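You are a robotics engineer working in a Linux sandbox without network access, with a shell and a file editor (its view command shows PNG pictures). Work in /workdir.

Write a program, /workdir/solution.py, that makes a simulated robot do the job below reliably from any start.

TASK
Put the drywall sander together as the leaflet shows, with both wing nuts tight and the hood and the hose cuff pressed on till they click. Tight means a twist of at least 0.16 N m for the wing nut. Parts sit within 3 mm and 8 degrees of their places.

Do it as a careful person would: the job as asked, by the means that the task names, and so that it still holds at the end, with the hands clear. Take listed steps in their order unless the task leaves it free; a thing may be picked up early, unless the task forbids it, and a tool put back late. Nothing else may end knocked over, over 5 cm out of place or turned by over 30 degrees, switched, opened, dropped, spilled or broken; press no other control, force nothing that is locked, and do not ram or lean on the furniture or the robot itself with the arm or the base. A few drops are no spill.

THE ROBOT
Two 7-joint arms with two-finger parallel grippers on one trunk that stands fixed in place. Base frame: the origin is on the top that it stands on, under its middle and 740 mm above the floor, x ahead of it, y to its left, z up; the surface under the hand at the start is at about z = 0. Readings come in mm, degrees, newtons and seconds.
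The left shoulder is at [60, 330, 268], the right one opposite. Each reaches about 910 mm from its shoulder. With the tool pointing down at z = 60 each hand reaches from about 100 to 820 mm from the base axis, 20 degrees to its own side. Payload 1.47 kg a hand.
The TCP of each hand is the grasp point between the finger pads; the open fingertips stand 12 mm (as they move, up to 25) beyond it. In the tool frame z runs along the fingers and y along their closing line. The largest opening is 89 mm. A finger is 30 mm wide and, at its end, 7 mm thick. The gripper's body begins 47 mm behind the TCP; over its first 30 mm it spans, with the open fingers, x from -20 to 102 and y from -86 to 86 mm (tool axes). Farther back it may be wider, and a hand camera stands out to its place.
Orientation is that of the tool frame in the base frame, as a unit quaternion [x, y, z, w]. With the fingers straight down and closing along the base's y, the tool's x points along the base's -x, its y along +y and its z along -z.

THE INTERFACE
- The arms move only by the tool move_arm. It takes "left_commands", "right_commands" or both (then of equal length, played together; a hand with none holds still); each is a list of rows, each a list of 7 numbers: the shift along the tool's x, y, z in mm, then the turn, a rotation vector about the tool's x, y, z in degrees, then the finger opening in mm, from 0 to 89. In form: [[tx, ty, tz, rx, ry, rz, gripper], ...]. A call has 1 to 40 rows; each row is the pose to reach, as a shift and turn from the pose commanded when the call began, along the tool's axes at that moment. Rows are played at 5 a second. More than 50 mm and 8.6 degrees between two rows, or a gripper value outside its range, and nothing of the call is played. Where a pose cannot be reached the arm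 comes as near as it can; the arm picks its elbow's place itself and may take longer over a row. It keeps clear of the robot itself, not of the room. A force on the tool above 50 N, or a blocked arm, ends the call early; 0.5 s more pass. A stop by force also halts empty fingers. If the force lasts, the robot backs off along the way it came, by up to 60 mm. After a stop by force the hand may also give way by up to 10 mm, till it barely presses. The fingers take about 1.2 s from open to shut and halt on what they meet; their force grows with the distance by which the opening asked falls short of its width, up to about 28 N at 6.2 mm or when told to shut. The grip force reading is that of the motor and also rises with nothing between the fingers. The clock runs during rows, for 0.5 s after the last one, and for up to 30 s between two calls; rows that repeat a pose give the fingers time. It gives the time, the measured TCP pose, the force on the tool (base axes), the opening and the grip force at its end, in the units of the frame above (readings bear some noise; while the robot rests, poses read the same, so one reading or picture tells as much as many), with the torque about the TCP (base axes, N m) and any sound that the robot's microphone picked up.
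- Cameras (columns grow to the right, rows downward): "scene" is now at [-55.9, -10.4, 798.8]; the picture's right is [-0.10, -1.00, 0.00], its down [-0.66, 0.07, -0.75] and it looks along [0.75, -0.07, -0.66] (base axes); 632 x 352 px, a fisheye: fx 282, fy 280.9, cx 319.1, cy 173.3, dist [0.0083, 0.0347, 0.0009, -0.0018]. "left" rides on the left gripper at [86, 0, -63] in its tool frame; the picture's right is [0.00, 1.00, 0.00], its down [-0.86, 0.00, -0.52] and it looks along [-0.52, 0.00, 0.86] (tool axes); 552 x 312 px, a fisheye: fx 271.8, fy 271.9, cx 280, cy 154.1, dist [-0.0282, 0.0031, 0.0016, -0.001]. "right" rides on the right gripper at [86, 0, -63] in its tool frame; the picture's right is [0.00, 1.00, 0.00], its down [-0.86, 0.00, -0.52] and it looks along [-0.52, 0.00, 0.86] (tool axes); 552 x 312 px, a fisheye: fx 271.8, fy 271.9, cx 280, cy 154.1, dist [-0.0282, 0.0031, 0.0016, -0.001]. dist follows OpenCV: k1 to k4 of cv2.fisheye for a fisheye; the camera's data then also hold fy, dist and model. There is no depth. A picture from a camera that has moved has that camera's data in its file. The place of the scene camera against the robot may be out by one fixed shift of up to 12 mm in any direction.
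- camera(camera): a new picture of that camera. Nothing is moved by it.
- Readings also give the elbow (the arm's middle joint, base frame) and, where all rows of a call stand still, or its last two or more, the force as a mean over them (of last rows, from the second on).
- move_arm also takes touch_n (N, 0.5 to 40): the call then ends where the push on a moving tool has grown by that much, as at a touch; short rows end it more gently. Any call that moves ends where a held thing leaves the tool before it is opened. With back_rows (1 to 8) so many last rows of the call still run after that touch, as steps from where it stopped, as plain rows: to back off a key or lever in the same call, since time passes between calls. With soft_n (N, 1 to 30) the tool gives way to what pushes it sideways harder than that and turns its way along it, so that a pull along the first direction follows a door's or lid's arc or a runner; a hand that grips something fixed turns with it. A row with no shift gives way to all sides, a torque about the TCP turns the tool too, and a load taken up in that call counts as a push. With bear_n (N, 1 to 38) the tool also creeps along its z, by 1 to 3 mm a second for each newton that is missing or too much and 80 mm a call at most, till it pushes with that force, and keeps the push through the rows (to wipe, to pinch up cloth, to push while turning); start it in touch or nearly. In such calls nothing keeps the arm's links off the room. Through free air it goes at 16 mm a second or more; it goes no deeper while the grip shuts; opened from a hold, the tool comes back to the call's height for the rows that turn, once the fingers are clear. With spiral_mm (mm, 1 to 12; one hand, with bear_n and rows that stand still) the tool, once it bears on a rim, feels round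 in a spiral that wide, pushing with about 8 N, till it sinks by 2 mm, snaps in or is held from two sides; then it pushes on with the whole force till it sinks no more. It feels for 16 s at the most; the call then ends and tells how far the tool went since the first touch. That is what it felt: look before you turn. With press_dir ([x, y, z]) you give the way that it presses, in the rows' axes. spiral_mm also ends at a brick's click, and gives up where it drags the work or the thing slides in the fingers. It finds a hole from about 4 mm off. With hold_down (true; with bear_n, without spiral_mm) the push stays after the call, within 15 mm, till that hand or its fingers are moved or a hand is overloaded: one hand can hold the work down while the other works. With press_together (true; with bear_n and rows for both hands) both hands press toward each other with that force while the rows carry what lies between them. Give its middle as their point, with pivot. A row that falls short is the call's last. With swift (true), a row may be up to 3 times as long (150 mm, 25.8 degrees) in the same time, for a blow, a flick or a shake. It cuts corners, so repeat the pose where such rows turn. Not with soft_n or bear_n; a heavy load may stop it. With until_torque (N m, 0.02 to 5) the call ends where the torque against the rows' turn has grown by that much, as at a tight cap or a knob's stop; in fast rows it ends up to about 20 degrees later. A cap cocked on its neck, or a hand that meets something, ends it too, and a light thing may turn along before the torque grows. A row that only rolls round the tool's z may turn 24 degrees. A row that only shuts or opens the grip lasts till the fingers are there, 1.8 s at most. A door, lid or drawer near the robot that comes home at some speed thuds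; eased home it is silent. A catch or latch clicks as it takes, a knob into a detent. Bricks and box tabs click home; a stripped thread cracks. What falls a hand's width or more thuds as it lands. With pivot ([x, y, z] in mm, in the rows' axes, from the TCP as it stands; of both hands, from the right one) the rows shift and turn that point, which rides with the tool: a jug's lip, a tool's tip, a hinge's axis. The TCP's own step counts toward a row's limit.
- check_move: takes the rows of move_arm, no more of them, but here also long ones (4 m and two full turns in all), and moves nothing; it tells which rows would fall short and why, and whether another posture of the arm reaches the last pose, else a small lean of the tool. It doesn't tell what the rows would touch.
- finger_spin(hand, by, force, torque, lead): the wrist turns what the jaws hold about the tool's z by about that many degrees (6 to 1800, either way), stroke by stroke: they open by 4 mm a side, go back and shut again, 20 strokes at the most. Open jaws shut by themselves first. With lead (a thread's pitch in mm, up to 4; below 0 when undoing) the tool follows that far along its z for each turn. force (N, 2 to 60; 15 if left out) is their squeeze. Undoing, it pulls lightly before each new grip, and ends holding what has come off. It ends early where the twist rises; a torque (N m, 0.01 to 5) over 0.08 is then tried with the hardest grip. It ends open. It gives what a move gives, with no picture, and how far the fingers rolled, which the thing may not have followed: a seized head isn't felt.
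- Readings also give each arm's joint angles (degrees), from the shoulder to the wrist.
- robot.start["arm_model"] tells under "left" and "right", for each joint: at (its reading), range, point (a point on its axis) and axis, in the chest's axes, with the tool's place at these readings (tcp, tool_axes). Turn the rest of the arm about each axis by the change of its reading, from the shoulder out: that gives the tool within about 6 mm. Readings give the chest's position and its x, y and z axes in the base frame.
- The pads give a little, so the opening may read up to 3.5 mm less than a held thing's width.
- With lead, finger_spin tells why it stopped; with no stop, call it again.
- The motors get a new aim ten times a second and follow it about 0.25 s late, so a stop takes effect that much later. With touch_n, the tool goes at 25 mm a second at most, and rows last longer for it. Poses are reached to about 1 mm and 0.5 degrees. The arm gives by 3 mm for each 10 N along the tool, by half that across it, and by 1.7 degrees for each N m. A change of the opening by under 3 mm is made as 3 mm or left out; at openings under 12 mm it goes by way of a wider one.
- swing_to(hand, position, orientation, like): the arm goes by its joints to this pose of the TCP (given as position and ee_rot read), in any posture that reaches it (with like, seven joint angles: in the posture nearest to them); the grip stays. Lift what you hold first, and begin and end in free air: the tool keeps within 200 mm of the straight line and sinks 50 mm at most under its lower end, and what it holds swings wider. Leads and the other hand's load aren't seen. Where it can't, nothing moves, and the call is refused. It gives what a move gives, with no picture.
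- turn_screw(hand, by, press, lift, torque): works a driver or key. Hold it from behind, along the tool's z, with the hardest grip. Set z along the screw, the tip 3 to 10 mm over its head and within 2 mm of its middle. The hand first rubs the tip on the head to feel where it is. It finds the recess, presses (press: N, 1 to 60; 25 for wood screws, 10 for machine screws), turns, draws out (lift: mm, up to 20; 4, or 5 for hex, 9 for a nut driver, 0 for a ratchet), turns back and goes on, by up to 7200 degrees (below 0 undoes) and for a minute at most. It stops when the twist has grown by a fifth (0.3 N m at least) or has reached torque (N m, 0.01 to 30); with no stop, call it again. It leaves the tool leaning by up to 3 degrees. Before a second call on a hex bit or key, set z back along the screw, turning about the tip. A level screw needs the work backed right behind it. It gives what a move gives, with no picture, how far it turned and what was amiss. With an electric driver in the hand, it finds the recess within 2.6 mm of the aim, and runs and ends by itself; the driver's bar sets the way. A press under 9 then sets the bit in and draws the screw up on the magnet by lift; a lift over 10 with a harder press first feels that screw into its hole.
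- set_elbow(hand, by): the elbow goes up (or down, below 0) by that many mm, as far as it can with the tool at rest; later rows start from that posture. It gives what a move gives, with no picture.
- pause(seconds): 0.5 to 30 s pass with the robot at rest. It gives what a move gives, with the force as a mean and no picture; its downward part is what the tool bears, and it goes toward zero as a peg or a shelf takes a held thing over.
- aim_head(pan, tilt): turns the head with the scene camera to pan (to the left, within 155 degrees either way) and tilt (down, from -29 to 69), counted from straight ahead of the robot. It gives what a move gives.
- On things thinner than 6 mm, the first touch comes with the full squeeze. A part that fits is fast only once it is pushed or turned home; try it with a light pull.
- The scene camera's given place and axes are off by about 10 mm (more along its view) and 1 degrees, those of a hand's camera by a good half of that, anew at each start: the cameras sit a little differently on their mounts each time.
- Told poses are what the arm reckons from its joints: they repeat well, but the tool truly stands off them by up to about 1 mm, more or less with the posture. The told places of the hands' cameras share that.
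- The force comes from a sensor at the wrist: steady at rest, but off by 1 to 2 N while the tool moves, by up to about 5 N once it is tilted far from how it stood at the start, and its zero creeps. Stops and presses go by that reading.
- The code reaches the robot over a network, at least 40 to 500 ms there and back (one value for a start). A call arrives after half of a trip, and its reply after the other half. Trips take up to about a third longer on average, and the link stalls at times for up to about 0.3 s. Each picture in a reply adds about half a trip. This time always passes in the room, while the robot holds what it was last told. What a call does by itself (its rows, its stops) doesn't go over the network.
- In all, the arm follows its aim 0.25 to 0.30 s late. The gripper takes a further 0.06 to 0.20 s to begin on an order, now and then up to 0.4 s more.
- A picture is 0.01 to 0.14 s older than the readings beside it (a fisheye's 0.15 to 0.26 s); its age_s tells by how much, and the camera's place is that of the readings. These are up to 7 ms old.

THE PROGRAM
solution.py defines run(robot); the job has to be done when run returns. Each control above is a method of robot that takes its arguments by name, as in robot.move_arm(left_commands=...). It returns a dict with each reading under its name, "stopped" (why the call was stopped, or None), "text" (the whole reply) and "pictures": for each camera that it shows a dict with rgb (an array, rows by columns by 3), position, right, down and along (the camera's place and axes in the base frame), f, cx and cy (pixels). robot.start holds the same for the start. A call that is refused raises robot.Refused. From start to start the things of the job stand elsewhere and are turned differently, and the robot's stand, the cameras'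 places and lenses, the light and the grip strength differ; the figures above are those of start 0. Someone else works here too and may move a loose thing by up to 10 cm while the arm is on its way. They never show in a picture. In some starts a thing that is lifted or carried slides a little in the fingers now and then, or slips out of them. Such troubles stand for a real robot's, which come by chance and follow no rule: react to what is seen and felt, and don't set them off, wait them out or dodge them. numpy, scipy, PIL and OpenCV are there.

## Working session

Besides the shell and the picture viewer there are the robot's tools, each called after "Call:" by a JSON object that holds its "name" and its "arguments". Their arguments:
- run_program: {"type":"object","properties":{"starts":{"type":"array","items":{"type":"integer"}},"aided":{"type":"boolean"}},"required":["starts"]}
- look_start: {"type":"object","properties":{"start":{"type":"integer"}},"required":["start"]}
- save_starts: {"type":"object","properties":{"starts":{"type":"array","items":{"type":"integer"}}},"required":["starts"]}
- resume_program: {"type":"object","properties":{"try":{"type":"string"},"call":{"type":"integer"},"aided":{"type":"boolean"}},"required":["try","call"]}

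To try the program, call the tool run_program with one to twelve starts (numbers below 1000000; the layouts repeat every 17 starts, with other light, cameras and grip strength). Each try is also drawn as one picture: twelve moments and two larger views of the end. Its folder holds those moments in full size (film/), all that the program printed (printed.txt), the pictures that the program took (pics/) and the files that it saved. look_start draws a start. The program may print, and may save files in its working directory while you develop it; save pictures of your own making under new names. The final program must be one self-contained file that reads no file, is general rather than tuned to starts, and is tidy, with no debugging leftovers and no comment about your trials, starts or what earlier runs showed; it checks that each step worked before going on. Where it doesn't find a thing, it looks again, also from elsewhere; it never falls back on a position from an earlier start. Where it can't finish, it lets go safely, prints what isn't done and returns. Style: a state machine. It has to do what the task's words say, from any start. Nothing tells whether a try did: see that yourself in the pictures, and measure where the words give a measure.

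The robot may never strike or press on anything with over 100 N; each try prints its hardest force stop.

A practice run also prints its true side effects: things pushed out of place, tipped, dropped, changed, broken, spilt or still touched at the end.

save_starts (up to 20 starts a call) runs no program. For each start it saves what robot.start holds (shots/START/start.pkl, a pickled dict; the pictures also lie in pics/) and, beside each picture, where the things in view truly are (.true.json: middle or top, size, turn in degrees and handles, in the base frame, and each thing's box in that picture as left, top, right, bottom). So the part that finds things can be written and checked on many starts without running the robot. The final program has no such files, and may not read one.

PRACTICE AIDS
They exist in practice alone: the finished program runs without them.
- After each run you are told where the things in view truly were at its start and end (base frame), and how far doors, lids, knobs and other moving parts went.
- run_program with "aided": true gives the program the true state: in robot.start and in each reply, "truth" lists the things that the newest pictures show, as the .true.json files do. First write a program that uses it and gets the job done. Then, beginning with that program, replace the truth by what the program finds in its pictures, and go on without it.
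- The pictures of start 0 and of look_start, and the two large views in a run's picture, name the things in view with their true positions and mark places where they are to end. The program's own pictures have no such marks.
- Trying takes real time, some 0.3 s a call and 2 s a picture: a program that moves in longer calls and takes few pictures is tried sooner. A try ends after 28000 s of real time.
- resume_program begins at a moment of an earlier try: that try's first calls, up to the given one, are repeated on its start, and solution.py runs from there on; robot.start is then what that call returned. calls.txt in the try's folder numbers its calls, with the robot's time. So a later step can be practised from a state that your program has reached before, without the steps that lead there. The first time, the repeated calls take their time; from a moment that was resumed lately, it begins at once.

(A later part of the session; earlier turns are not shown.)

Call:
{"name": "run_program", "arguments": {"starts": [0,2,3,7,9,10,12,16], "aided": true}}

```text
start 0: the program ran to its end; ended at 1155 s after 654 calls; force stops 0; side effects: none; picture: runs/041_start0/film.png
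truly, at the start (base frame, mm): sander plate middle [397.0, 150.0, 17.0], turned -70.0 degrees; clamp bar middle [405.0, -115.0, 11.0], turned -90.0 degrees; dust grid middle [301.0, 474.0, 17.0], turned -92.0 degrees; clamp bar middle [414.0, -167.0, 11.0], turned 72.0 degrees; suction ring middle [424.0, -230.0, 15.0], turned 178.0 degrees; wing nut middle [214.0, -248.0, 8.0], turned 53.0 degrees; sander hood middle [406.0, 471.0, 46.0], turned -92.0 degrees; wing nut middle [269.0, -168.0, 13.0], turned 95.0 degrees; hose cuff middle [281.0, -261.0, 26.0], turned 77.0 degrees; sander hood board middle [361.0, 472.0, 6.0], turned -92.0 degrees; sander parts board middle [360.0, -185.0, 6.0], turned -90.0 degrees; sander leaflet middle [608.0, 202.0, 133.0], turned -88.0 degrees
truly, at the end (base frame, mm): sander plate middle [397.0, 152.0, 17.0], turned -70.0 degrees; clamp bar middle [438.0, 40.0, 19.0], turned -70.0 degrees; clamp bar middle [356.0, 265.0, 19.0], turned 110.0 degrees; suction ring middle [417.0, 96.0, 51.0], turned -86.0 degrees; wing nut middle [439.0, 39.0, 34.0], turned 161.0 degrees; sander hood middle [397.0, 152.0, 54.0], turned -70.0 degrees; wing nut middle [356.0, 265.0, 34.0], turned 160.0 degrees; hose cuff middle [418.0, 96.0, 92.0], turned 109.0 degrees; orange crew t-shirt middle [192.0, 843.0, 44.0], its own corners (two of the hem, then the upper outer ends) [[98.0, 835.0, 3.0], [202.0, 862.0, 2.0], [111.0, 714.0, 12.0], [123.0, 902.0, 1.0]], the middle of its top edge [302.0, 811.0, 4.0], 12% lying open; sander hood board middle [361.0, 472.0, 6.0], turned -92.0 degrees
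[239s #151] pick: the fingers did not close rightly on the wing nut
[278s #178]    STOP stopped in row 4 (left hand): the held thing left the tool; the commanded pose is now the measured one
[278s #178] restage: the left arm did not arrive: stopped in row 4 (left hand): the held thing left the tool; the commanded pose is now the measured one
[1151s #652] the sander is assembled
[1155s #654] cpu 68 swings 17 bar:2 bar:1 nut:1 T0.32/6.0 nut:1 T0.33/6.0 grid:1 hood:1 snap ring:1 cuff:1 snap

start 2: the program ran to its end; ended at 500 s after 285 calls; force stops 0; side effects: none; picture: runs/041_start2/film.png
truly, at the start (base frame, mm): sander plate middle [271.0, 117.0, 17.0], turned -170.0 degrees; clamp bar middle [361.0, -193.0, 11.0], turned 175.0 degrees; dust grid middle [258.0, 317.0, 17.0], turned -111.0 degrees; clamp bar middle [351.0, -267.0, 11.0], turned -86.0 degrees; suction ring middle [280.0, -207.0, 15.0], turned -134.0 degrees; wing nut middle [177.0, -320.0, 8.0], turned -118.0 degrees; sander hood middle [357.0, 361.0, 46.0], turned -86.0 degrees; wing nut middle [216.0, -283.0, 14.0], turned -162.0 degrees; hose cuff middle [248.0, -357.0, 26.0], turned 18.0 degrees; sander leaflet middle [582.0, 30.0, 133.0], turned -89.0 degrees; sander hood board middle [313.0, 358.0, 6.0], turned -86.0 degrees; sander parts board middle [306.0, -270.0, 6.0], turned -86.0 degrees; finishing trowel middle [820.0, -300.0, 174.0], turned -90.0 degrees
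truly, at the end (base frame, mm): sander plate middle [271.0, 117.0, 17.0], turned -170.0 degrees; clamp bar middle [390.0, 138.0, 19.0], turned 10.0 degrees; dust grid middle [258.0, 317.0, 17.0], turned -111.0 degrees; clamp bar middle [154.0, 95.0, 19.0], turned 10.0 degrees; suction ring middle [280.0, -207.0, 15.0], turned -134.0 degrees; wing nut middle [177.0, -320.0, 8.0], turned -118.0 degrees; sander hood middle [357.0, 361.0, 46.0], turned -86.0 degrees; wing nut middle [215.0, -281.0, 13.0], turned 108.0 degrees; hose cuff middle [238.0, -316.0, 26.0], turned 102.0 degrees; orange crew t-shirt middle [142.0, 793.0, 44.0], its own corners (two of the hem, then the upper outer ends) [[48.0, 785.0, 3.0], [152.0, 812.0, 2.0], [61.0, 664.0, 12.0], [73.0, 852.0, 1.0]], the middle of its top edge [252.0, 761.0, 4.0], 12% lying open
[338s #195] plan: no way to take the wing nut
[357s #204] plan: no way to take the wing nut
[378s #212] plan: no way to take the wing nut
[386s #218] plan: no way to take the wing nut
[453s #262] plan: no way to take the wing nut
[464s #268] plan: no way to take the wing nut
[483s #276] plan: no way to take the wing nut
[492s #282] plan: no way to take the wing nut
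[492s #282] not done: wing nut, wing nut, dust grid, hood, suction ring, hose cuff
[500s #285] cpu 68 swings 15 bar:12 bar:5

start 3: the program ran to its end; ended at 675 s after 389 calls; force stops 0; side effects: none; picture: runs/041_start3/film.png
truly, at the start (base frame, mm): sander plate middle [292.0, 183.0, 17.0], turned 69.0 degrees; clamp bar middle [297.0, -78.0, 11.0], turned -87.0 degrees; dust grid middle [200.0, 475.0, 17.0], turned -90.0 degrees; clamp bar middle [301.0, -148.0, 11.0], turned -87.0 degrees; suction ring middle [270.0, -212.0, 15.0], turned -109.0 degrees; wing nut middle [121.0, -211.0, 8.0], turned -145.0 degrees; sander hood middle [316.0, 441.0, 32.0], turned 88.0 degrees; wing nut middle [195.0, -118.0, 14.0], turned -149.0 degrees; hose cuff middle [209.0, -227.0, 36.0], turned -87.0 degrees; sander leaflet middle [515.0, 114.0, 133.0], turned -85.0 degrees; sander hood board middle [260.0, 475.0, 6.0], turned -90.0 degrees; sander parts board middle [256.0, -150.0, 6.0], turned -87.0 degrees
truly, at the end (base frame, mm): sander plate middle [292.0, 183.0, 17.0], turned 69.0 degrees; clamp bar middle [336.0, 296.0, 19.0], turned -111.0 degrees; dust grid middle [200.0, 475.0, 17.0], turned -90.0 degrees; clamp bar middle [248.0, 70.0, 19.0], turned 69.0 degrees; suction ring middle [270.0, -212.0, 15.0], turned -109.0 degrees; wing nut middle [121.0, -211.0, 8.0], turned -145.0 degrees; sander hood middle [316.0, 441.0, 32.0], turned 88.0 degrees; wing nut middle [248.0, 70.0, 34.0], turned 159.0 degrees; hose cuff middle [209.0, -227.0, 36.0], turned -87.0 degrees; orange crew t-shirt middle [92.0, 893.0, 44.0], its own corners (two of the hem, then the upper outer ends) [[-2.0, 885.0, 3.0], [103.0, 912.0,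 2.0], [12.0, 764.0, 12.0], [24.0, 952.0, 1.0]], the middle of its top edge [202.0, 861.0, 4.0], 12% lying open; sander hood board middle [260.0, 475.0, 6.0], turned -90.0 degrees
[537s #295] plan: no way to take the wing nut
[549s #304] plan: no way to take the wing nut
[558s #311] plan: no way to take the wing nut
[568s #318] plan: no way to take the wing nut
[636s #365] plan: no way to take the wing nut
[645s #372] plan: no way to take the wing nut
[654s #379] plan: no way to take the wing nut
[663s #386] plan: no way to take the wing nut
[663s #386] not done: wing nut, dust grid, hood, suction ring, hose cuff
[675s #389] cpu 71 swings 11 bar:1 bar:2 nut:1 T0.37/6.0

start 7: the program ran to its end; ended at 864 s after 506 calls; force stops 0; side effects: none; picture: runs/041_start7/film.png
truly, at the start (base frame, mm): sander plate middle [222.0, -103.0, 17.0], turned -89.0 degrees; clamp bar middle [226.0, -338.0, 11.0], turned -104.0 degrees; dust grid middle [200.0, 225.0, 17.0], turned -90.0 degrees; clamp bar middle [298.0, -399.0, 11.0], turned -83.0 degrees; suction ring middle [317.0, -472.0, 15.0], turned -83.0 degrees; wing nut middle [130.0, -469.0, 9.0], turned -174.0 degrees; sander hood middle [305.0, 225.0, 46.0], turned -90.0 degrees; wing nut middle [194.0, -422.0, 14.0], turned -140.0 degrees; hose cuff middle [212.0, -485.0, 36.0], turned -83.0 degrees; sander leaflet middle [515.0, -96.0, 133.0], turned -89.0 degrees
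truly, at the end (base frame, mm): sander plate middle [229.0, -103.0, 17.0], turned -92.0 degrees; clamp bar middle [227.0, -224.0, 19.0], turned -92.0 degrees; dust grid middle [200.0, 225.0, 17.0], turned -90.0 degrees; clamp bar middle [233.0, 18.0, 19.0], turned -91.0 degrees; suction ring middle [317.0, -473.0, 15.0], turned -83.0 degrees; wing nut middle [129.0, -469.0, 9.0], turned -173.0 degrees; sander hood middle [305.0, 225.0, 46.0], turned -90.0 degrees; wing nut middle [226.0, -224.0, 34.0], turned 93.0 degrees; hose cuff middle [213.0, -485.0, 36.0], turned -83.0 degrees; orange crew t-shirt middle [92.0, 643.0, 44.0], its own corners (two of the hem, then the upper outer ends) [[-2.0, 635.0, 3.0], [102.0, 662.0, 2.0], [11.0, 514.0, 12.0], [23.0, 702.0, 1.0]], the middle of its top edge [202.0, 611.0, 4.0], 12% lying open; sander parts board middle [254.0, -404.0, 6.0], turned -83.0 degrees
[254s #164] pick: the clamp bar has been moved
[732s #428] pick: no clear way for the right arm
[744s #435] plan: no way to take the wing nut
[755s #441] plan: no way to take the wing nut
[768s #447] plan: no way to take the wing nut
[835s #492] plan: no way to take the wing nut
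[846s #498] plan: no way to take the wing nut
[858s #504] plan: no way to take the wing nut
[858s #504] not done: wing nut, dust grid, hood, suction ring, hose cuff
[864s #506] cpu 80 swings 25 bar:1 bar:5 nut:1 T0.36/6.0

start 9: the program ran to its end; ended at 1294 s after 720 calls; force stops 0; side effects: none; picture: runs/041_start9/film.png
truly, at the start (base frame, mm): sander plate middle [260.0, 81.0, 17.0], turned -110.0 degrees; clamp bar middle [416.0, -144.0, 11.0], turned -89.0 degrees; dust grid middle [312.0, 469.0, 17.0], turned -87.0 degrees; clamp bar middle [417.0, -214.0, 11.0], turned -89.0 degrees; suction ring middle [408.0, -294.0, 15.0], turned 116.0 degrees; wing nut middle [329.0, -166.0, 14.0], turned 180.0 degrees; sander hood middle [448.0, 487.0, 32.0], turned 91.0 degrees; wing nut middle [206.0, -144.0, 8.0], turned -82.0 degrees; hose cuff middle [324.0, -291.0, 36.0], turned -89.0 degrees; sander leaflet middle [621.0, 91.0, 133.0], turned -89.0 degrees; sander parts board middle [372.0, -215.0, 6.0], turned -89.0 degrees; sander hood board middle [372.0, 472.0, 6.0], turned -87.0 degrees
truly, at the end (base frame, mm): sander plate middle [255.0, 88.0, 17.0], turned -115.0 degrees; clamp bar middle [306.0, 197.0, 19.0], turned -115.0 degrees; clamp bar middle [205.0, -21.0, 19.0], turned -115.0 degrees; suction ring middle [280.0, 142.0, 51.0], turned 111.0 degrees; sander hood middle [255.0, 88.0, 54.0], turned 65.0 degrees; wing nut middle [204.0, -21.0, 34.0], turned 113.0 degrees; hose cuff middle [280.0, 143.0, 92.0], turned -116.0 degrees; orange crew t-shirt middle [192.0, 843.0, 44.0], its own corners (two of the hem, then the upper outer ends) [[98.0, 835.0, 3.0], [203.0, 862.0, 2.0], [112.0, 714.0, 12.0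], [123.0, 902.0, 1.0]], the middle of its top edge [302.0, 811.0, 4.0], 12% lying open; sander hood board middle [372.0, 472.0, 6.0], turned -87.0 degrees
[139s #92] pick: the fingers met something on their way to the clamp bar
[904s #493] pick: the fingers met something on their way to the hood
[991s #529] pick: no clear way for the left arm
[1127s #608] fit: the seat for the suction ring is not where it was seen
[1220s #667]    STOP stopped in row 3 (right hand): the held thing left the tool; the commanded pose is now the measured one
[1220s #667] pick: the hose cuff slipped out of the fingers
[1286s #715] the sander is assembled
[1294s #720] cpu 115 swings 35 bar:1 bar:1 nut:6 T0.34/6.0 nut:1 T0.31/6.0 grid:2 hood:1 snap ring:1 cuff:1 snap

start 10: the program ran to its end; ended at 859 s after 472 calls; force stops 0; side effects: none; picture: runs/041_start10/film.png
truly, at the start (base frame, mm): sander plate middle [277.0, 172.0, 17.0], turned -142.0 degrees; clamp bar middle [341.0, -40.0, 11.0], turned 81.0 degrees; dust grid middle [261.0, 511.0, 17.0], turned -87.0 degrees; clamp bar middle [296.0, -133.0, 11.0], turned -123.0 degrees; suction ring middle [328.0, -215.0, 15.0], turned 25.0 degrees; wing nut middle [178.0, -206.0, 9.0], turned 156.0 degrees; sander hood middle [366.0, 516.0, 46.0], turned -87.0 degrees; wing nut middle [166.0, -133.0, 8.0], turned 133.0 degrees; hose cuff middle [260.0, -210.0, 36.0], turned -90.0 degrees; sander hood board middle [321.0, 514.0, 6.0], turned -87.0 degrees; sander leaflet middle [584.0, 133.0, 133.0], turned -90.0 degrees; sander parts board middle [310.0, -135.0, 6.0], turned -90.0 degrees
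truly, at the end (base frame, mm): sander plate middle [306.0, 78.0, 25.0], turned -114.0 degrees; clamp bar middle [257.0, -31.0, 32.0], turned -113.0 degrees; dust grid middle [261.0, 511.0, 17.0], turned -87.0 degrees; clamp bar middle [354.0, 187.0, 21.0], turned 67.0 degrees; suction ring middle [328.0, -216.0, 15.0], turned 25.0 degrees; wing nut middle [178.0, -206.0, 9.0], turned 156.0 degrees; sander hood middle [366.0, 516.0, 46.0], turned -87.0 degrees; wing nut middle [257.0, -31.0, 53.0], turned 174.0 degrees; hose cuff middle [260.0, -210.0, 36.0], turned -90.0 degrees; orange crew t-shirt middle [142.0, 893.0, 44.0], its own corners (two of the hem, then the upper outer ends) [[48.0, 885.0, 3.0], [153.0, 912.0, 2.0], [62.0, 764.0, 12.0], [74.0, 952.0, 1.0]], the middle of its top edge [252.0, 861.0, 4.0], 12% lying open; sander hood board middle [321.0, 514.0, 6.0], turned -87.0 degrees
[407s #237]    STOP stopped in row 6 (left hand): the held thing left the tool; the commanded pose is now the measured one
[407s #237] fit: the left arm did not arrive: stopped in row 6 (left hand): the held thing left the tool; the commanded pose is now the measured one
[449s #256] plan: no way to take the wing nut
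[724s #397] fit: the wing nut found no way in
[732s #400]    STOP stopped in row 16 (right hand): the held thing left the tool; the commanded pose is now the measured one
[732s #400] recover: the right arm did not arrive: stopped in row 16 (right hand): the held thing left the tool; the commanded pose is now the measured one
[801s #449] plan: no way to take the wing nut
[818s #456] plan: no way to take the wing nut
[835s #463] plan: no way to take the wing nut
[851s #470] plan: no way to take the wing nut
[851s #470] not done: wing nut, wing nut, dust grid, hood, suction ring, hose cuff
[858s #472] cpu 73 swings 22 bar:1 bar:2

start 12: the program ran to its end; ended at 1424 s after 797 calls; force stops 0; side effects: none; picture: runs/041_start12/film.png
truly, at the start (base frame, mm): sander plate middle [295.0, 55.0, 17.0], turned -26.0 degrees; clamp bar middle [430.0, -395.0, 11.0], turned 167.0 degrees; dust grid middle [300.0, 351.0, 17.0], turned -87.0 degrees; clamp bar middle [393.0, -317.0, 11.0], turned -101.0 degrees; suction ring middle [368.0, -399.0, 15.0], turned 65.0 degrees; wing nut middle [312.0, -316.0, 13.0], turned -130.0 degrees; sander hood middle [369.0, 332.0, 32.0], turned -87.0 degrees; wing nut middle [282.0, -258.0, 13.0], turned -26.0 degrees; hose cuff middle [252.0, -372.0, 26.0], turned -137.0 degrees; sander leaflet middle [623.0, -36.0, 133.0], turned -90.0 degrees; sander parts board middle [349.0, -309.0, 6.0], turned -101.0 degrees; sander hood board middle [366.0, 355.0, 6.0], turned -86.0 degrees
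truly, at the end (base frame, mm): sander plate middle [300.0, 52.0, 17.0], turned -26.0 degrees; clamp bar middle [409.0, -1.0, 19.0], turned -26.0 degrees; clamp bar middle [192.0, 103.0, 19.0], turned -26.0 degrees; suction ring middle [355.0, 26.0, 51.0], turned -69.0 degrees; wing nut middle [409.0, -1.0, 34.0], turned -121.0 degrees; sander hood middle [300.0, 52.0, 54.0], turned -26.0 degrees; wing nut middle [192.0, 104.0, 34.0], turned 105.0 degrees; hose cuff middle [354.0, 26.0, 92.0], turned -74.0 degrees; orange crew t-shirt middle [192.0, 743.0, 44.0], its own corners (two of the hem, then the upper outer ends) [[98.0, 735.0, 3.0], [202.0, 762.0, 2.0], [111.0, 614.0, 12.0], [123.0, 802.0, 1.0]], the middle of its top edge [302.0, 711.0, 4.0], 12% lying open
[978s #562] pick: the left arm has no posture for that pose
[1024s #577] pick: the fingers met something on their way to the hood
[1420s #795] the sander is assembled
[1424s #797] cpu 165 swings 44 bar:1 bar:1 nut:1 T0.38/6.0 nut:1 T0.34/6.0 grid:7 hood:1 snap ring:6 cuff:1 snap

start 16: the program ran to its end; ended at 812 s after 490 calls; force stops 0; side effects: none; picture: runs/041_start16/film.png
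truly, at the start (base frame, mm): sander plate middle [221.0, 121.0, 17.0], turned 68.0 degrees; clamp bar middle [300.0, -120.0, 11.0], turned -88.0 degrees; dust grid middle [208.0, 438.0, 17.0], turned -85.0 degrees; clamp bar middle [302.0, -190.0, 11.0], turned -88.0 degrees; suction ring middle [335.0, -261.0, 15.0], turned 129.0 degrees; wing nut middle [132.0, -266.0, 9.0], turned 131.0 degrees; sander hood middle [312.0, 447.0, 46.0], turned -85.0 degrees; wing nut middle [158.0, -143.0, 13.0], turned 6.0 degrees; hose cuff middle [210.0, -268.0, 36.0], turned -88.0 degrees; sander leaflet middle [505.0, 78.0, 133.0], turned -87.0 degrees; sander hood board middle [267.0, 443.0, 6.0], turned -85.0 degrees; sander parts board middle [257.0, -191.0, 6.0], turned -88.0 degrees; finishing trowel middle [770.0, -250.0, 174.0], turned -90.0 degrees
truly, at the end (base frame, mm): sander plate middle [221.0, 121.0, 17.0], turned 68.0 degrees; clamp bar middle [265.0, 233.0, 19.0], turned -111.0 degrees; dust grid middle [208.0, 438.0, 17.0], turned -85.0 degrees; clamp bar middle [178.0, 9.0, 19.0], turned -111.0 degrees; suction ring middle [335.0, -261.0, 15.0], turned 129.0 degrees; wing nut middle [131.0, -266.0, 9.0], turned 130.0 degrees; sander hood middle [312.0, 447.0, 46.0], turned -85.0 degrees; wing nut middle [177.0, 9.0, 34.0], turned 157.0 degrees; hose cuff middle [210.0, -268.0, 36.0], turned -88.0 degrees; orange crew t-shirt middle [92.0, 843.0, 44.0], its own corners (two of the hem, then the upper outer ends) [[-2.0, 835.0, 3.0], [103.0, 862.0, 2.0], [12.0, 714.0, 12.0], [23.0, 902.0, 1.0]], the middle of its top edge [202.0, 811.0, 4.0], 12% lying open; sander hood board middle [267.0, 443.0, 6.0], turned -85.0 degrees
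[161s #104] pick: the clamp bar has been moved
[700s #404] plan: no way to take the wing nut
[708s #411] plan: no way to take the wing nut
[715s #418] plan: no way to take the wing nut
[724s #425] plan: no way to take the wing nut
[787s #473] plan: no way to take the wing nut
[796s #480] plan: no way to take the wing nut
[804s #487] plan: no way to take the wing nut
[804s #487] not done: wing nut, dust grid, hood, suction ring, hose cuff
[812s #490] cpu 71 swings 25 bar:1 bar:1 nut:1 T0.36/6.0
```

```bash
cd /workdir/runs; grep -v "blocked:\|check:" 041_start10/log.txt | cut -c1-190 | sed -n '30,150p'
```

```text
[206s c19 #123]     lower [335.4 -80.   31.3] touch exp z 31.2 F 4 w 26.0
[222s c19 #137] measured r clamp bar [ 335.9 -107.4   11.1] yaw 179.8 tilt 0 err [0.9 1.6 0.1] true yaw 180.0 tilt 0 match 0.99
[222s c19 #137] plan r seats 2 w 26/42 lean 0 tool [ 0.   0.  27.4] room 2.5 0s
[222s c19 #137] PICK
[232s c20 #145] plate r plate [277.4 174.   17. ] yaw 38.5 tilt 0 err [ 0.4  2.  -0. ] true yaw -141.0 tilt 0 match 0.87
[234s c20 #146]     grip 42 -> 42.0 z 208.0 208.1 F [-0.1 -0.3  0.3]
[239s c20 #149]   confirm 0.99 [-0.4  0.1 -0.1]
[244s c20 #150]     feel [ 335.4 -107.3   33. ] - goal [ 335.9 -107.3   33.4] F [ 0.  -0.1  0.2]
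[245s c20 #151]     grip 16 -> 26.0 z 33.0 33.1 F [ 0.1 -0.2  0.6]
[247s c20 #152]   take width 26.0
[247s c20 #152] FIT
[255s c20 #156]     lower [188.8 104.1  61.3] touch exp z 61.0 F 7 w 26.0
[255s c20 #156]   ledge +0.3
[259s c20 #158]     lower [183.7  99.6  61. ] touch exp z 61.3 F 7 w 26.0
[263s c20 #160]     lower [182.1  98.1  55.6] - exp z 61.3 F 7 w 26.0
[266s c20 #161]     lower [182.5  98.2  43.2] touch exp z 41.3 F 7 w 26.0
[266s c20 #161]   inserted, depth 18.1
[269s c23 #163] plan l places 3 w 38/49 lean 0 tool [-16.9  -0.2  28. ] [ 288.7 -105.7    9.3] tilt 26 room 2.5 3s
[300s c26 #176] measured l wing nut [ 165.2 -132.3    7.5] yaw -70.0 tilt 94 err [-0.8  0.7 -0.5] true yaw 133.0 tilt 90 match 0.89
[300s c27 #176] plan l places 3 w 38/49 lean 0 tool [-18.    0.5  26.8] [ 293.3 -115.4   13.5] tilt 90 room 2.5 1s
[300s c27 #176] PICK
[304s c27 #177]     grip 49 -> 48.8 z 108.3 108.2 F [-0.1  0.1  0.2]
[307s c27 #180]   confirm 0.70 [-0.7  0.1  0. ]
[312s c27 #181]     feel [ 153.2 -120.    23.1] touch goal [ 153.3 -119.5   17.1] F [0.  0.  0.9]
[315s c27 #183]     grip 28 -> 37.6 z 24.1 24.6 F [-0.2  0.2  0.7]
[317s c27 #184]   take width 37.6
[317s c27 #184] RESTAGE
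[324s c27 #187]     lower [272.5 -99.4  32.1] touch exp z 31.7 F 4 w 37.6
[336s c28 #197] measured l wing nut [ 283.5 -111.2   13.4] yaw 49.3 tilt 90 err [-0.5 -0.2  0.4] true yaw -129.0 tilt 90 match 0.79
[336s c31 #197] plan l places 3 w 38/54 lean 0 tool [-16.2  -5.2  13.9] [ 239.6 -107.2    9.3] tilt 26 room 2.5 3s
[336s c31 #197] PICK
[342s c31 #198]     grip 54 -> 54.0 z 112.6 112.7 F [ 0.1 -0.1  0.3]
[350s c31 #202]   confirm 0.58 [ 0.6  0.1 -0. ]
[356s c31 #203]     feel [ 280.6 -109.5   28.5] touch goal [ 280.8 -109.    22.3] F [0.2 0.2 0.5]
[359s c31 #205]     grip 28 -> 37.2 z 30.3 30.7 F [-0.1 -0.2  0. ]
[360s c31 #206]   take width 37.2
[360s c31 #206] RESTAGE
[368s c31 #209]     lower [ 248.6 -104.5   30.1] touch exp z 29.4 F 4 w 37.2
[380s c32 #219] measured l wing nut [ 238.  -106.2   16.5] yaw -179.6 tilt 0 err [-1.   0.8 -0.5] true yaw 1.0 tilt 0 match 0.79
[380s c33 #219] plan l seats 30 w 3/19 lean 0 tool [ 0.  0. 39.] room 2.5 1s
[380s c33 #219] PICK
[388s c33 #225] plate l plate [276.4 173.3  17. ] yaw 38.6 tilt 0 err [-0.6  1.3 -0. ] true yaw -141.0 tilt 0 match 0.70
[391s c33 #226]     grip 19 -> 18.8 z 208.3 208.1 F [-0.2  0.   0.2]
[397s c33 #232]   confirm 0.63 [-0.1  0.1 -0. ]
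[401s c33 #233]     feel [ 238.7 -106.    44.9] - goal [ 238.  -106.2   45. ] F [-0.1  0.2  0.5]
[403s c33 #234]     grip -7 -> 3.6 z 44.9 44.9 F [-0.1  0.2  0.5]
[404s c33 #235]   take width 3.6
[404s c33 #235] FIT
[407s c33 #237] !!    STOP stopped in row 6 (left hand): the held thing left the tool; the commanded pose is now the measured one
[407s c33 #237] !! fit: the left arm did not arrive: stopped in row 6 (left hand): the held thing left the tool; the commanded pose is now the measured one
[407s c33 #237] RECOVER
[416s c34 #245] SEEK [269.  -22.7 160.4] ['wing nut [283.1 -44.7  13.6] yaw -22.8 tilt 92 err [-0.9  0.3  0.6] true yaw -16.0 tilt 90']
[449s c38 #256] measured r wing nut [ 177.4 -203.9    8.9] yaw -32.3 tilt 84 err [-0.6  2.1 -0.1] true yaw 156.0 tilt 81 match 0.82
[449s c40 #256] !! plan: no way to take the wing nut
[449s c40 #256] RECOVER
[449s c42 #256] plan r places 3 w 21/32 lean 2 tool [-17.4  -5.8  10.5] [ 327.2 -115.5   13.5] tilt 90 room 2.5 2s
[468s c43 #267] measured r wing nut [283.8 -43.2  13.4] yaw -17.2 tilt 90 err [-0.2  1.8  0.4] true yaw -16.0 tilt 90 match 0.82
[468s c46 #267] plan r places 3 w 38/45 lean 0 tool [-16.2  -5.1  13.9] [288.7 -61.8   9.3] tilt 26 room 2.5 3s
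[468s c46 #267] PICK
[474s c46 #268]     grip 45 -> 44.1 z 112.2 113.2 F [-0.1 -0.1  0.4]
[481s c46 #274]   confirm 0.84 [-0.1 -1.2 -0. ]
[486s c46 #275]     feel [285.  -39.5  29.6] touch goal [284.7 -39.9  23.7] F [ 0.  -0.1  1.3]
[488s c46 #277]     grip 28 -> 37.2 z 30.4 30.5 F [-0.2 -0.1  1. ]
[490s c46 #278]   take width 37.2
[490s c46 #278] RESTAGE
[503s c46 #285]     lower [295.7 -68.5  31. ] touch exp z 29.5 F 4 w 37.2
[518s c47 #298] measured r wing nut [291.2 -62.5  16.5] yaw 118.2 tilt 0 err [ 1.2  1.5 -0.5] true yaw 118.0 tilt 0 match 0.83
[518s c48 #298] plan r seats 19 w 3/19 lean 0 tool [ 0.  0. 39.] room 2.5 1s
[518s c48 #298] PICK
[533s c48 #309] plate r plate [277.4 173.7  17. ] yaw 38.5 tilt 0 err [0.4 1.7 0. ] true yaw -141.0 tilt 0 match 0.57
[535s c48 #310]     grip 19 -> 19.2 z 208.6 208.3 F [-0.3 -0.2  0.2]
[539s c48 #313]   confirm 0.69 [-0.3 -0.  -0. ]
[544s c48 #314]     feel [291.6 -62.7  44.5] - goal [291.2 -62.5  45. ] F [-0.3 -0.4  0.4]
[546s c48 #315]     grip -7 -> 3.6 z 44.5 44.6 F [-0.4 -0.3  0.3]
[547s c48 #316]   take width 3.6
[547s c48 #316] FIT
[562s c49 #323]     lower [184.5  93.6  72.6] touch exp z 72.6 F 14 w 3.6
[562s c49 #323]   ledge +0.0
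[566s c49 #325]     lower [182.9  99.2  72.6] touch exp z 72.6 F 14 w 3.6
[570s c49 #327]     lower [181.9  97.6  71.2] touch exp z 72.6 F 14 w 3.6
[575s c49 #329]     lower [185.   97.7  72.4] touch exp z 72.6 F 14 w 3.6
[579s c49 #331]     lower [184.2  98.6  72.4] touch exp z 72.6 F 14 w 3.6
[583s c49 #333]     lower [184.3  99.9  72.3] touch exp z 72.6 F 14 w 3.6
[587s c49 #335]     lower [182.  100.1  72.1] touch exp z 72.6 F 14 w 3.6
[592s c49 #337]     lower [181.7  99.   71.1] touch exp z 72.6 F 14 w 3.6
[596s c49 #339]     lower [181.8  97.9  70.6] touch exp z 72.6 F 14 w 3.6
[601s c49 #341]     lower [183.   97.   70.7] touch exp z 72.6 F 14 w 3.6
[605s c49 #343]     lower [185.   97.9  70.6] touch exp z 72.6 F 14 w 3.6
[610s c49 #345]     lower [185.1  99.9  70.7] touch exp z 72.6 F 14 w 3.6
[614s c49 #347]     lower [183.1 101.7  70.7] touch exp z 72.6 F 14 w 3.6
[618s c49 #349]     lower [180.4 100.6  70.6] touch exp z 72.6 F 14 w 3.6
[623s c49 #351]     lower [181.5  96.5  70.9] touch exp z 72.6 F 14 w 3.6
[627s c49 #353]     lower [184.7  97.1  70.8] touch exp z 72.6 F 14 w 3.6
[632s c49 #355]     lower [185.7  98.6  70.7] touch exp z 72.6 F 14 w 3.6
[636s c49 #357]     lower [184.4 101.3  70.8] touch exp z 72.6 F 14 w 3.6
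[640s c49 #359]     lower [181.5 101.6  70.6] touch exp z 72.6 F 14 w 3.6
[645s c49 #361]     lower [179.8  99.4  70.5] touch exp z 72.6 F 14 w 3.6
[649s c49 #363]     lower [179.4  97.6  70.6] touch exp z 72.6 F 14 w 3.6
[654s c49 #365]     lower [180.9  97.1  70.5] touch exp z 72.6 F 14 w 3.6
[658s c49 #367]     lower [182.1  96.4  70.7] touch exp z 72.6 F 14 w 3.6
[663s c49 #369]     lower [183.8  95.4  70.7] touch exp z 72.6 F 14 w 3.6
[667s c49 #371]     lower [185.6  96.9  70.6] touch exp z 72.6 F 14 w 3.6
[672s c49 #373]     lower [186.8  97.7  71. ] touch exp z 72.6 F 14 w 3.6
[676s c49 #375]     lower [186.6 100.7  70.7] touch exp z 72.6 F 14 w 3.6
[680s c49 #377]     lower [186.1 101.4  70.7] touch exp z 72.6 F 14 w 3.6
[685s c49 #379]     lower [183.5 103.   70.9] touch exp z 72.6 F 14 w 3.6
[690s c49 #381]     lower [182.  102.4  70.8] touch exp z 72.6 F 14 w 3.6
[694s c49 #383]     lower [180.2 101.4  70.8] touch exp z 72.6 F 14 w 3.6
[698s c49 #385]     lower [179.1 100.4  70.7] touch exp z 72.6 F 14 w 3.6
[703s c49 #387]     lower [181.1  95.7  70.9] touch exp z 72.6 F 14 w 3.6
[707s c49 #389]     lower [184.8  95.1  71.1] touch exp z 72.6 F 14 w 3.6
[711s c49 #391]     lower [187.5  98.8  71.1] touch exp z 72.6 F 14 w 3.6
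[716s c49 #393]     lower [185.7 102.7  71.1] touch exp z 72.6 F 14 w 3.6
[720s c49 #395]     lower [181.  102.6  70.9] touch exp z 72.6 F 14 w 3.6
[724s c49 #397]     lower [178.5  98.6  70.8] touch exp z 72.6 F 14 w 3.6
[724s c49 #397] !! fit: the wing nut found no way in
[724s c49 #397] RECOVER
[732s c50 #400] !!    STOP stopped in row 16 (right hand): the held thing left the tool; the commanded pose is now the measured one
[732s c50 #400] !! recover: the right arm did not arrive: stopped in row 16 (right hand): the held thing left the tool; the commanded pose is now the measured one
[732s c50 #400] RECOVER
[740s c50 #408] SEEK [301.3 -63.  160.4] ['wing nut ?']
```

View /workdir/runs/041_start10/film.png

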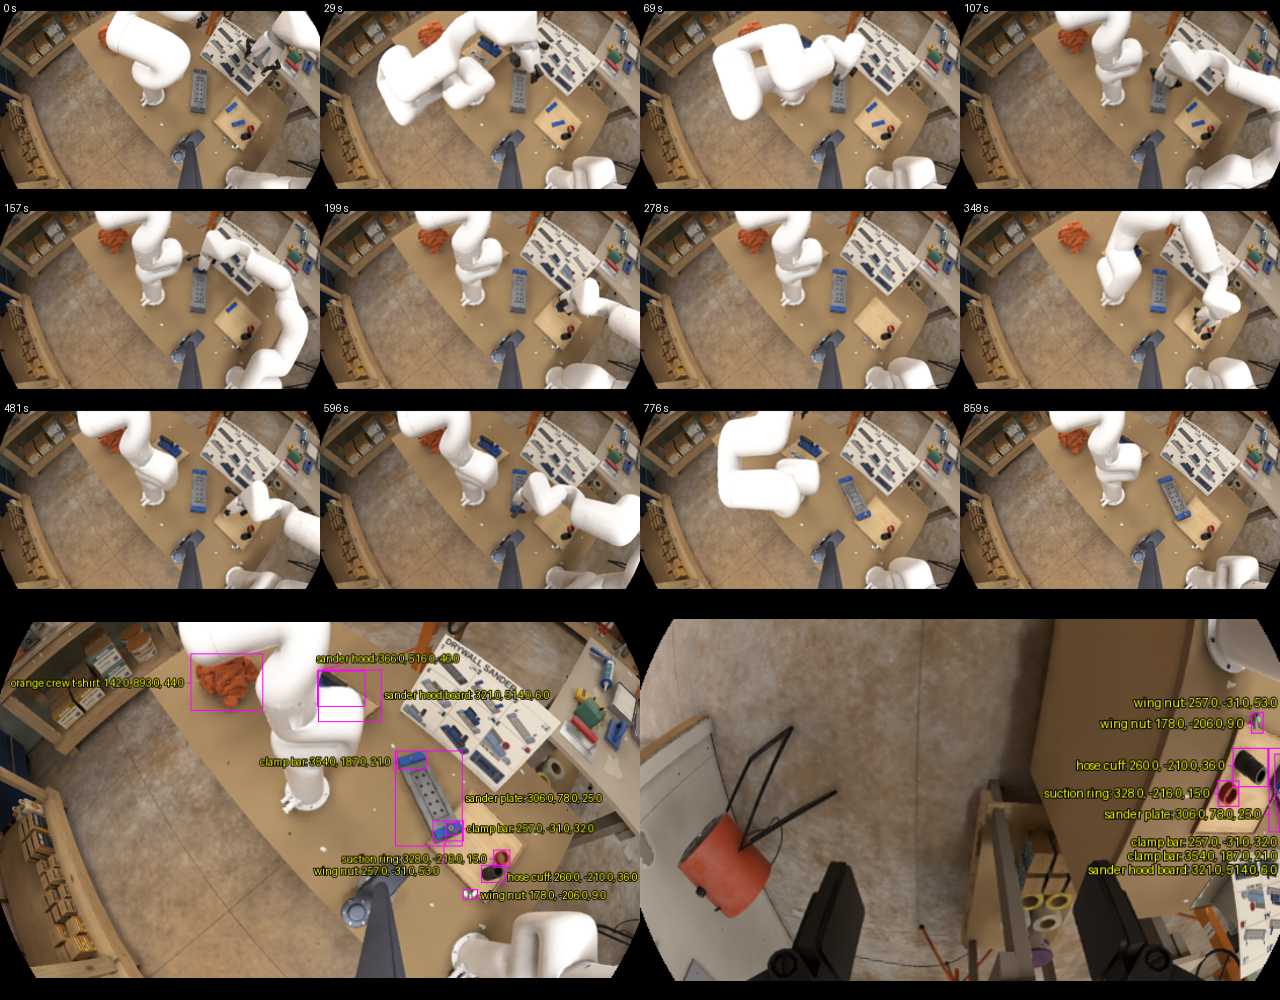

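```bash
cd /workdir/runs; grep -h -B1 "inserted" 041_*/log.txt | grep -A1 "F 14\|F 16" | grep inserted | awk '{print $NF}' | tr '\n' ' '; echo; grep -v "blocked:\|check:\|grip [0-9][0-9] .* z [12][0-9][0-9]" 041_start9/log.txt | cut -c1-170 | sed -n '6,16p;/nut.*match/,$p' | awk '/FIT/{f=1} {print}' | sed -n '1,12p;32,48p;68,175p'
```

```text
4.0 4.1 4.5 4.0 4.1 4.3 3.9 4.8 4.4 
[108s c12 #79] plan r seats 4 w 26/42 lean 0 tool [ 0.   0.  27.4] room 2.5 0s
[108s c12 #79] PICK
[130s c13 #87] plate r plate [260.8  81.4  17. ] yaw 69.6 tilt 0 err [ 0.8  0.4 -0. ] true yaw -110.0 tilt 0 match 0.67
[135s c14 #91]   confirm 0.98 [ 0.   0.  -0.1]
[139s c14 #92]     feel [ 418.2 -214.    39.1] touch goal [ 418.1 -214.3   33.5] F [-0.3  0.   0.9]
[139s c14 #92]   take width 42.0
[139s c14 #92] !! pick: the fingers met something on their way to the clamp bar
[139s c14 #92] RECOVER
[141s c14 #93] plan r seats 4 w 26/42 lean 0 tool [ 0.   0.  27.4] room 2.5 0s
[151s c15 #106] SEEK [ 416.4 -144.3   11.1] ['clamp bar [ 425.  -184.2   11. ] yaw 90.9 tilt 0 err [ 2.  -0.2 -0. ] true yaw -89.0 tilt 0']
[151s c15 #106] measured r clamp bar [ 416.4 -144.3   11.1] yaw 91.3 tilt 0 err [ 0.4 -0.3  0.1] true yaw -89.0 tilt 0 match 0.97
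[242s c20 #164] measured r wing nut [ 330.3 -169.3   13.5] yaw 89.6 tilt 90 err [ 1.3 -1.3  0.5] true yaw -90.0 tilt 90 match 0.84
[341s c26 #226]     lower [302.5 193.8  74.4] touch exp z 74.6 F 14 w 3.6
[345s c26 #228]     lower [302.8 194.   74.3] touch exp z 74.6 F 14 w 3.6
[350s c26 #230]     lower [304.3 193.6  74.4] touch exp z 74.6 F 14 w 3.6
[354s c26 #232]     lower [304.9 195.2  74.1] touch exp z 74.6 F 14 w 3.6
[358s c26 #234]     lower [304.3 196.2  73.9] touch exp z 74.6 F 14 w 3.6
[363s c26 #237]     lower [301.7 196.1  69.9] touch exp z 74.6 F 14 w 3.6
[365s c26 #238]     lower [302.2 195.5  69.8] touch exp z 64.6 F 14 w 3.6
[365s c26 #238]   inserted, depth 4.8
[365s c26 #238] SCREW
[534s c27 #314]   screwed 5.99
[534s c27 #314]   twists [-0.01, -0.0, 0.01, 0.0, 0.01, 0.0, 0.01, -0.01, 0.01, 0.01, -0.0, 0.02, -0.04, 0.16, 0.19, 0.23, 0.27, 0.31, 0.34]
[537s c28 #316] plan l places 3 w 38/54 lean 0 tool [-16.4   1.7  18.7] [ 371.5 -134.2    9.3] tilt 26 room 2.5 2s
[561s c31 #325] measured l wing nut [ 205.8 -142.7    7.6] yaw -1.6 tilt 89 err [-0.2  1.3 -0.4] true yaw -82.0 tilt 90 match 0.88
[561s c33 #325] plan l places 3 w 38/54 lean 0 tool [-16.7   1.   16.2] [ 302.3 -189.     9.3] tilt 26 room 2.5 2s
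[561s c33 #325] PICK
[567s c33 #329]   confirm 0.65 [ 0.1  0.9 -0. ]
[572s c33 #330]     feel [ 206.1 -147.9   21.6] touch goal [ 206.6 -148.1   16.3] F [-0.4  0.2  1. ]
[795s c35 #442]   screwed 5.98
[795s c35 #442]   twists [-0.0, -0.0, -0.0, -0.0, 0.0, 0.0, 0.0, -0.01, -0.01, -0.02, 0.0, -0.0, -0.03, 0.12, 0.18, 0.27, 0.26, 0.31]
[798s c35 #444] plan l seats 2 w 8/24 lean 0 tool [ 0.   0.  33.8] room 2.5 0s
[824s c36 #457] measured l dust grid [311.8 469.2  16.5] yaw 93.2 tilt 0 err [-0.2  0.2 -0.5] true yaw -87.0 tilt 0 match 1.0
[824s c36 #457] plan l seats 2 w 8/24 lean 0 tool [ 0.   0.  33.8] room 2.5 0s
[824s c36 #457] PICK
[830s c36 #463] plate l plate [252.6  89.4  17. ] yaw 65.5 tilt 0 err [-0.4  1.4 -0. ] true yaw -115.0 tilt 0 match 0.64
[836s c37 #467]   confirm 1.00 [-0.7  0.5  0.1]
[840s c37 #468]     feel [312.  469.3  39.7] - goal [311.8 469.2  39.8] F [-0.2 -0.4  0.2]
[841s c37 #469]     grip -2 -> 7.9 z 39.7 39.6 F [-0.1 -0.2  0.1]
[842s c37 #470]   take width 7.9
[842s c37 #470] FIT
[853s c37 #474]     lower [248.5  91.3  57.5] touch exp z 55.6 F 4 w 7.9
[853s c37 #474]   ledge +1.9
[856s c37 #476]     lower [252.   88.4  55. ] touch exp z 57.5 F 4 w 7.9
[860s c37 #478]     lower [251.9  88.   53.1] - exp z 57.5 F 4 w 7.9
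[862s c37 #479]     lower [252.4  87.9  47.7] touch exp z 49.5 F 4 w 7.9
[862s c37 #479]   inserted, depth 9.8
[865s c47 #481] plan l places 3 w 32/43 lean 32 tool [64.6 21.7 58.4] [381.9 479.2  23.9] tilt 22 room 2.5 10s
[884s c48 #488] measured l hood [447.6 487.3  31.3] yaw 90.5 tilt 108 err [-0.4  0.3 -0.7] true yaw 91.0 tilt 108 match 0.66
[884s c59 #488] plan l places 3 w 32/43 lean 32 tool [64.6 21.7 58.3] [381.9 479.2  23.9] tilt 22 room 2.5 11s
[884s c59 #488] PICK
[902s c59 #492]   confirm 0.68 [ 0.3 -1.  -0.2]
[904s c59 #493]     feel [470.7 552.1  81.1] touch goal [471.2 552.1  46.4] F [-0.1 -1.   1.3]
[904s c59 #493]   take width 42.5
[904s c59 #493] !! pick: the fingers met something on their way to the hood
[904s c59 #493] RECOVER
[905s c71 #494] plan l places 3 w 32/43 lean 49 tool [65.  23.7 61.9] [381.9 479.2  23.9] tilt 22 room 2.5 11s
[924s c71 #501] measured l hood [447.7 487.2  31.6] yaw 90.7 tilt 108 err [-0.3  0.2 -0.4] true yaw 91.0 tilt 108 match 0.66
[924s c83 #501] plan l places 3 w 32/43 lean 49 tool [65.  23.7 61.8] [381.9 479.2  23.9] tilt 22 room 2.5 11s
[924s c83 #501] PICK
[944s c83 #509]   confirm 0.82 [-2.1 -0.5 -0.2]
[948s c83 #510]     feel [475.1 552.1  47.1] - goal [475.2 552.5  47.6] F [ 0.1 -1.8  1.9]
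[950s c83 #511]     grip 22 -> 30.5 z 47.1 47.2 F [ 0.2 -1.5  2.2]
[951s c83 #512]   take width 30.0
[951s c83 #512] RESTAGE
[959s c83 #515]     lower [394.2 538.1  93. ] touch exp z 94.9 F 4 w 30.0
[977s c91 #525] measured l hood [390.2 471.1  46.1] yaw 73.2 tilt 0 err [0.2 0.1 0.1] true yaw 73.0 tilt 0 match 0.96
[977s c91 #525] plan l seats 2 w 28/44 lean 0 tool [-5.   0.  82.8] room 2.5 0s
[977s c91 #525] PICK
[981s c100 #528] plate l plate [253.3  89.2  17. ] yaw 65.6 tilt 0 err [ 0.3  0.2 -0. ] true yaw -115.0 tilt 0 match 0.63
[991s c102 #529] !! pick: no clear way for the left arm
[991s c102 #529] RECOVER
[991s c102 #529] plan l seats 2 w 28/44 lean 0 tool [-5.   0.  82.8] room 2.5 0s
[1014s c104 #542] measured l hood [390.3 471.   46.3] yaw 73.2 tilt 0 err [ 0.3 -0.   0.3] true yaw 73.0 tilt 0 match 0.96
[1014s c104 #542] plan l seats 2 w 28/44 lean 0 tool [-5.   0.  82.8] room 2.5 0s
[1014s c104 #542] PICK
[1034s c105 #553] plate l plate [253.1  90.3  17. ] yaw 65.6 tilt 0 err [0.1 1.3 0. ] true yaw -115.0 tilt 0 match 0.67
[1039s c105 #557]   confirm 0.91 [-0.3  0.7 -0.2]
[1043s c105 #558]     feel [388.9 465.9  89.6] - goal [388.9 466.4  89.1] F [ 0.1 -0.1  0.2]
[1044s c105 #559]     grip 18 -> 28.1 z 89.6 89.7 F [-0.2 -0.2  0.4]
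[1046s c105 #560]   take width 28.1
[1046s c105 #560] FIT
[1054s c105 #564]     lower [254.4  84.1 107.6] touch exp z 105.4 F 4 w 28.1
[1054s c105 #564]   ledge +2.2
[1057s c105 #566]     lower [251.1  85.2 102.9] - exp z 107.6 F 4 w 28.1
[1059s c105 #567]     lower [251.1  84.8  99. ] touch exp z 99.6 F 4 w 28.1
[1059s c105 #567]   inserted, depth 8.6
[1059s c105 #567] PRESS
[1069s c105 #571]    SOUND heard: snap
[1069s c105 #571]     feel [251.1  84.4 117.9] touch goal [250.9  85.  101.3] F [-0.7  0.7  1.8]
[1070s c105 #572]   pressed True stood -0.6 over
[1071s c106 #573] plan r seats 13 w 43/59 lean 0 tool [ 0.   0.  28.6] room 2.5 0s
[1089s c106 #585] measured r suction ring [ 409.3 -294.6   15. ] yaw 10.1 tilt 0 err [ 1.3 -0.6  0. ] true yaw 116.0 tilt 0 match 0.82
[1089s c107 #585] plan r seats 13 w 43/59 lean 0 tool [ 0.   0.  28.6] room 2.5 1s
[1089s c107 #585] PICK
[1096s c107 #591] plate r plate [254.5  87.9  17. ] yaw 65.4 tilt 0 err [ 0.5 -0.1  0. ] true yaw -115.0 tilt 0 match 0.76
[1102s c107 #595]   confirm 0.94 [-0.5  0.  -0.1]
[1106s c107 #596]     feel [ 409.  -294.4   35. ] - goal [ 409.3 -294.5   34.6] F [0.1 0.3 0.1]
[1107s c107 #597]     grip 33 -> 41.5 z 35.0 35.0 F [0.1 0.3 0.3]
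[1108s c107 #598]   take width 41.5
[1108s c107 #598] FIT
[1118s c107 #603]     lower [276.  146.3 114.3] touch exp z 117.0 F 6 w 41.5
[1126s c107 #607]     lower [282.6 138.2 114.3] touch exp z 117.0 F 6 w 41.5
[1127s c107 #608] !! fit: the seat for the suction ring is not where it was seen
[1127s c107 #608] RECOVER
[1137s c108 #611]     lower [ 398.9 -187.    31.4] touch exp z 35.0 F 4 w 41.5
[1141s c109 #614] plan r seats 13 w 43/59 lean 0 tool [ 0.   0.  28.6] room 2.5 0s
[1147s c109 #621] measured r suction ring [ 399.6 -187.8   15.1] yaw -40.9 tilt 0 err [0.6 0.2 0.1] true yaw 65.0 tilt 0 match 0.96
[1147s c110 #621] plan r seats 13 w 43/59 lean 0 tool [ 0.   0.  28.6] room 2.5 0s
[1147s c110 #621] PICK
[1154s c110 #627] plate r plate [254.6  87.7  17. ] yaw 65.4 tilt 0 err [ 0.6 -0.3  0. ] true yaw -115.0 tilt 0 match 0.70
[1159s c110 #631]   confirm 1.00 [-0.2 -0.  -0.1]
[1163s c110 #632]     feel [ 400.  -187.5   34.9] - goal [ 399.7 -187.8   34.6] F [0.  0.1 0.1]
[1165s c110 #633]     grip 33 -> 41.5 z 34.9 35.0 F [0.  0.  0.2]
[1166s c110 #634]   take width 41.5
[1166s c110 #634] FIT
[1175s c110 #638]     lower [277.  146.6 118.1] touch exp z 116.9 F 6 w 41.5
[1175s c110 #638]   ledge +1.2
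[1179s c110 #640]     lower [279.7 143.1 113.2] - exp z 118.1 F 6 w 41.5
[1182s c110 #641]     lower [280.6 142.   71.2] touch exp z 71.1 F 6 w 41.5
[1182s c110 #641]   inserted, depth 46.9
[1186s c111 #643] plan r seats 23 w 36/52 lean 0 tool [ 0.   0.  60.3] room 2.5 0s
[1194s c111 #650] measured r hose cuff [ 325.2 -292.2   36.1] yaw -3.8 tilt 0 err [ 1.2 -1.2  0.1] true yaw -89.0 tilt 0 match 0.65
[1194s c112 #650] plan r seats 23 w 36/52 lean 0 tool [ 0.   0.  60.3] room 2.5 0s
[1194s c112 #650] PICK
[1203s c112 #659] plate r plate [255.9  86.9  17. ] yaw 65.2 tilt 0 err [ 1.9 -0.1  0. ] true yaw -115.0 tilt 0 match 0.92
[1213s c112 #664]   confirm 0.82 [-0.1  0.4 -0.1]
[1217s c112 #665]     feel [ 325.6 -292.2   66.3] - goal [ 325.2 -292.1   66.3] F [0.1 0.  0.1]
[1218s c112 #666]     grip 26 -> 34.8 z 66.3 66.3 F [0.2 0.1 0.4]
[1220s c112 #667] !!    STOP stopped in row 3 (right hand): the held thing left the tool; the commanded pose is now the measured one
[1220s c112 #667]   take width 25.9
[1220s c112 #667] !! pick: the hose cuff slipped out of the fingers
[1220s c112 #667] RECOVER
[1226s c113 #675] SEEK [ 324.9 -292.   160. ] ['hose cuff [ 326.  -290.3   35.9] yaw 0.2 tilt 0 err [ 1.   0.7 -0.1] true yaw -78.0 tilt 0']
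[1226s c113 #675] plan r seats 23 w 36/52 lean 0 tool [ 0.   0.  60.3] room 2.5 0s
[1232s c114 #681] measured r hose cuff [ 325.9 -291.2   36.1] yaw -1.3 tilt 0 err [ 0.9 -0.2  0.1] true yaw -78.0 tilt 0 match 0.78
[1232s c114 #681] plan r seats 23 w 36/52 lean 0 tool [ 0.   0.  60.3] room 2.5 0s
```

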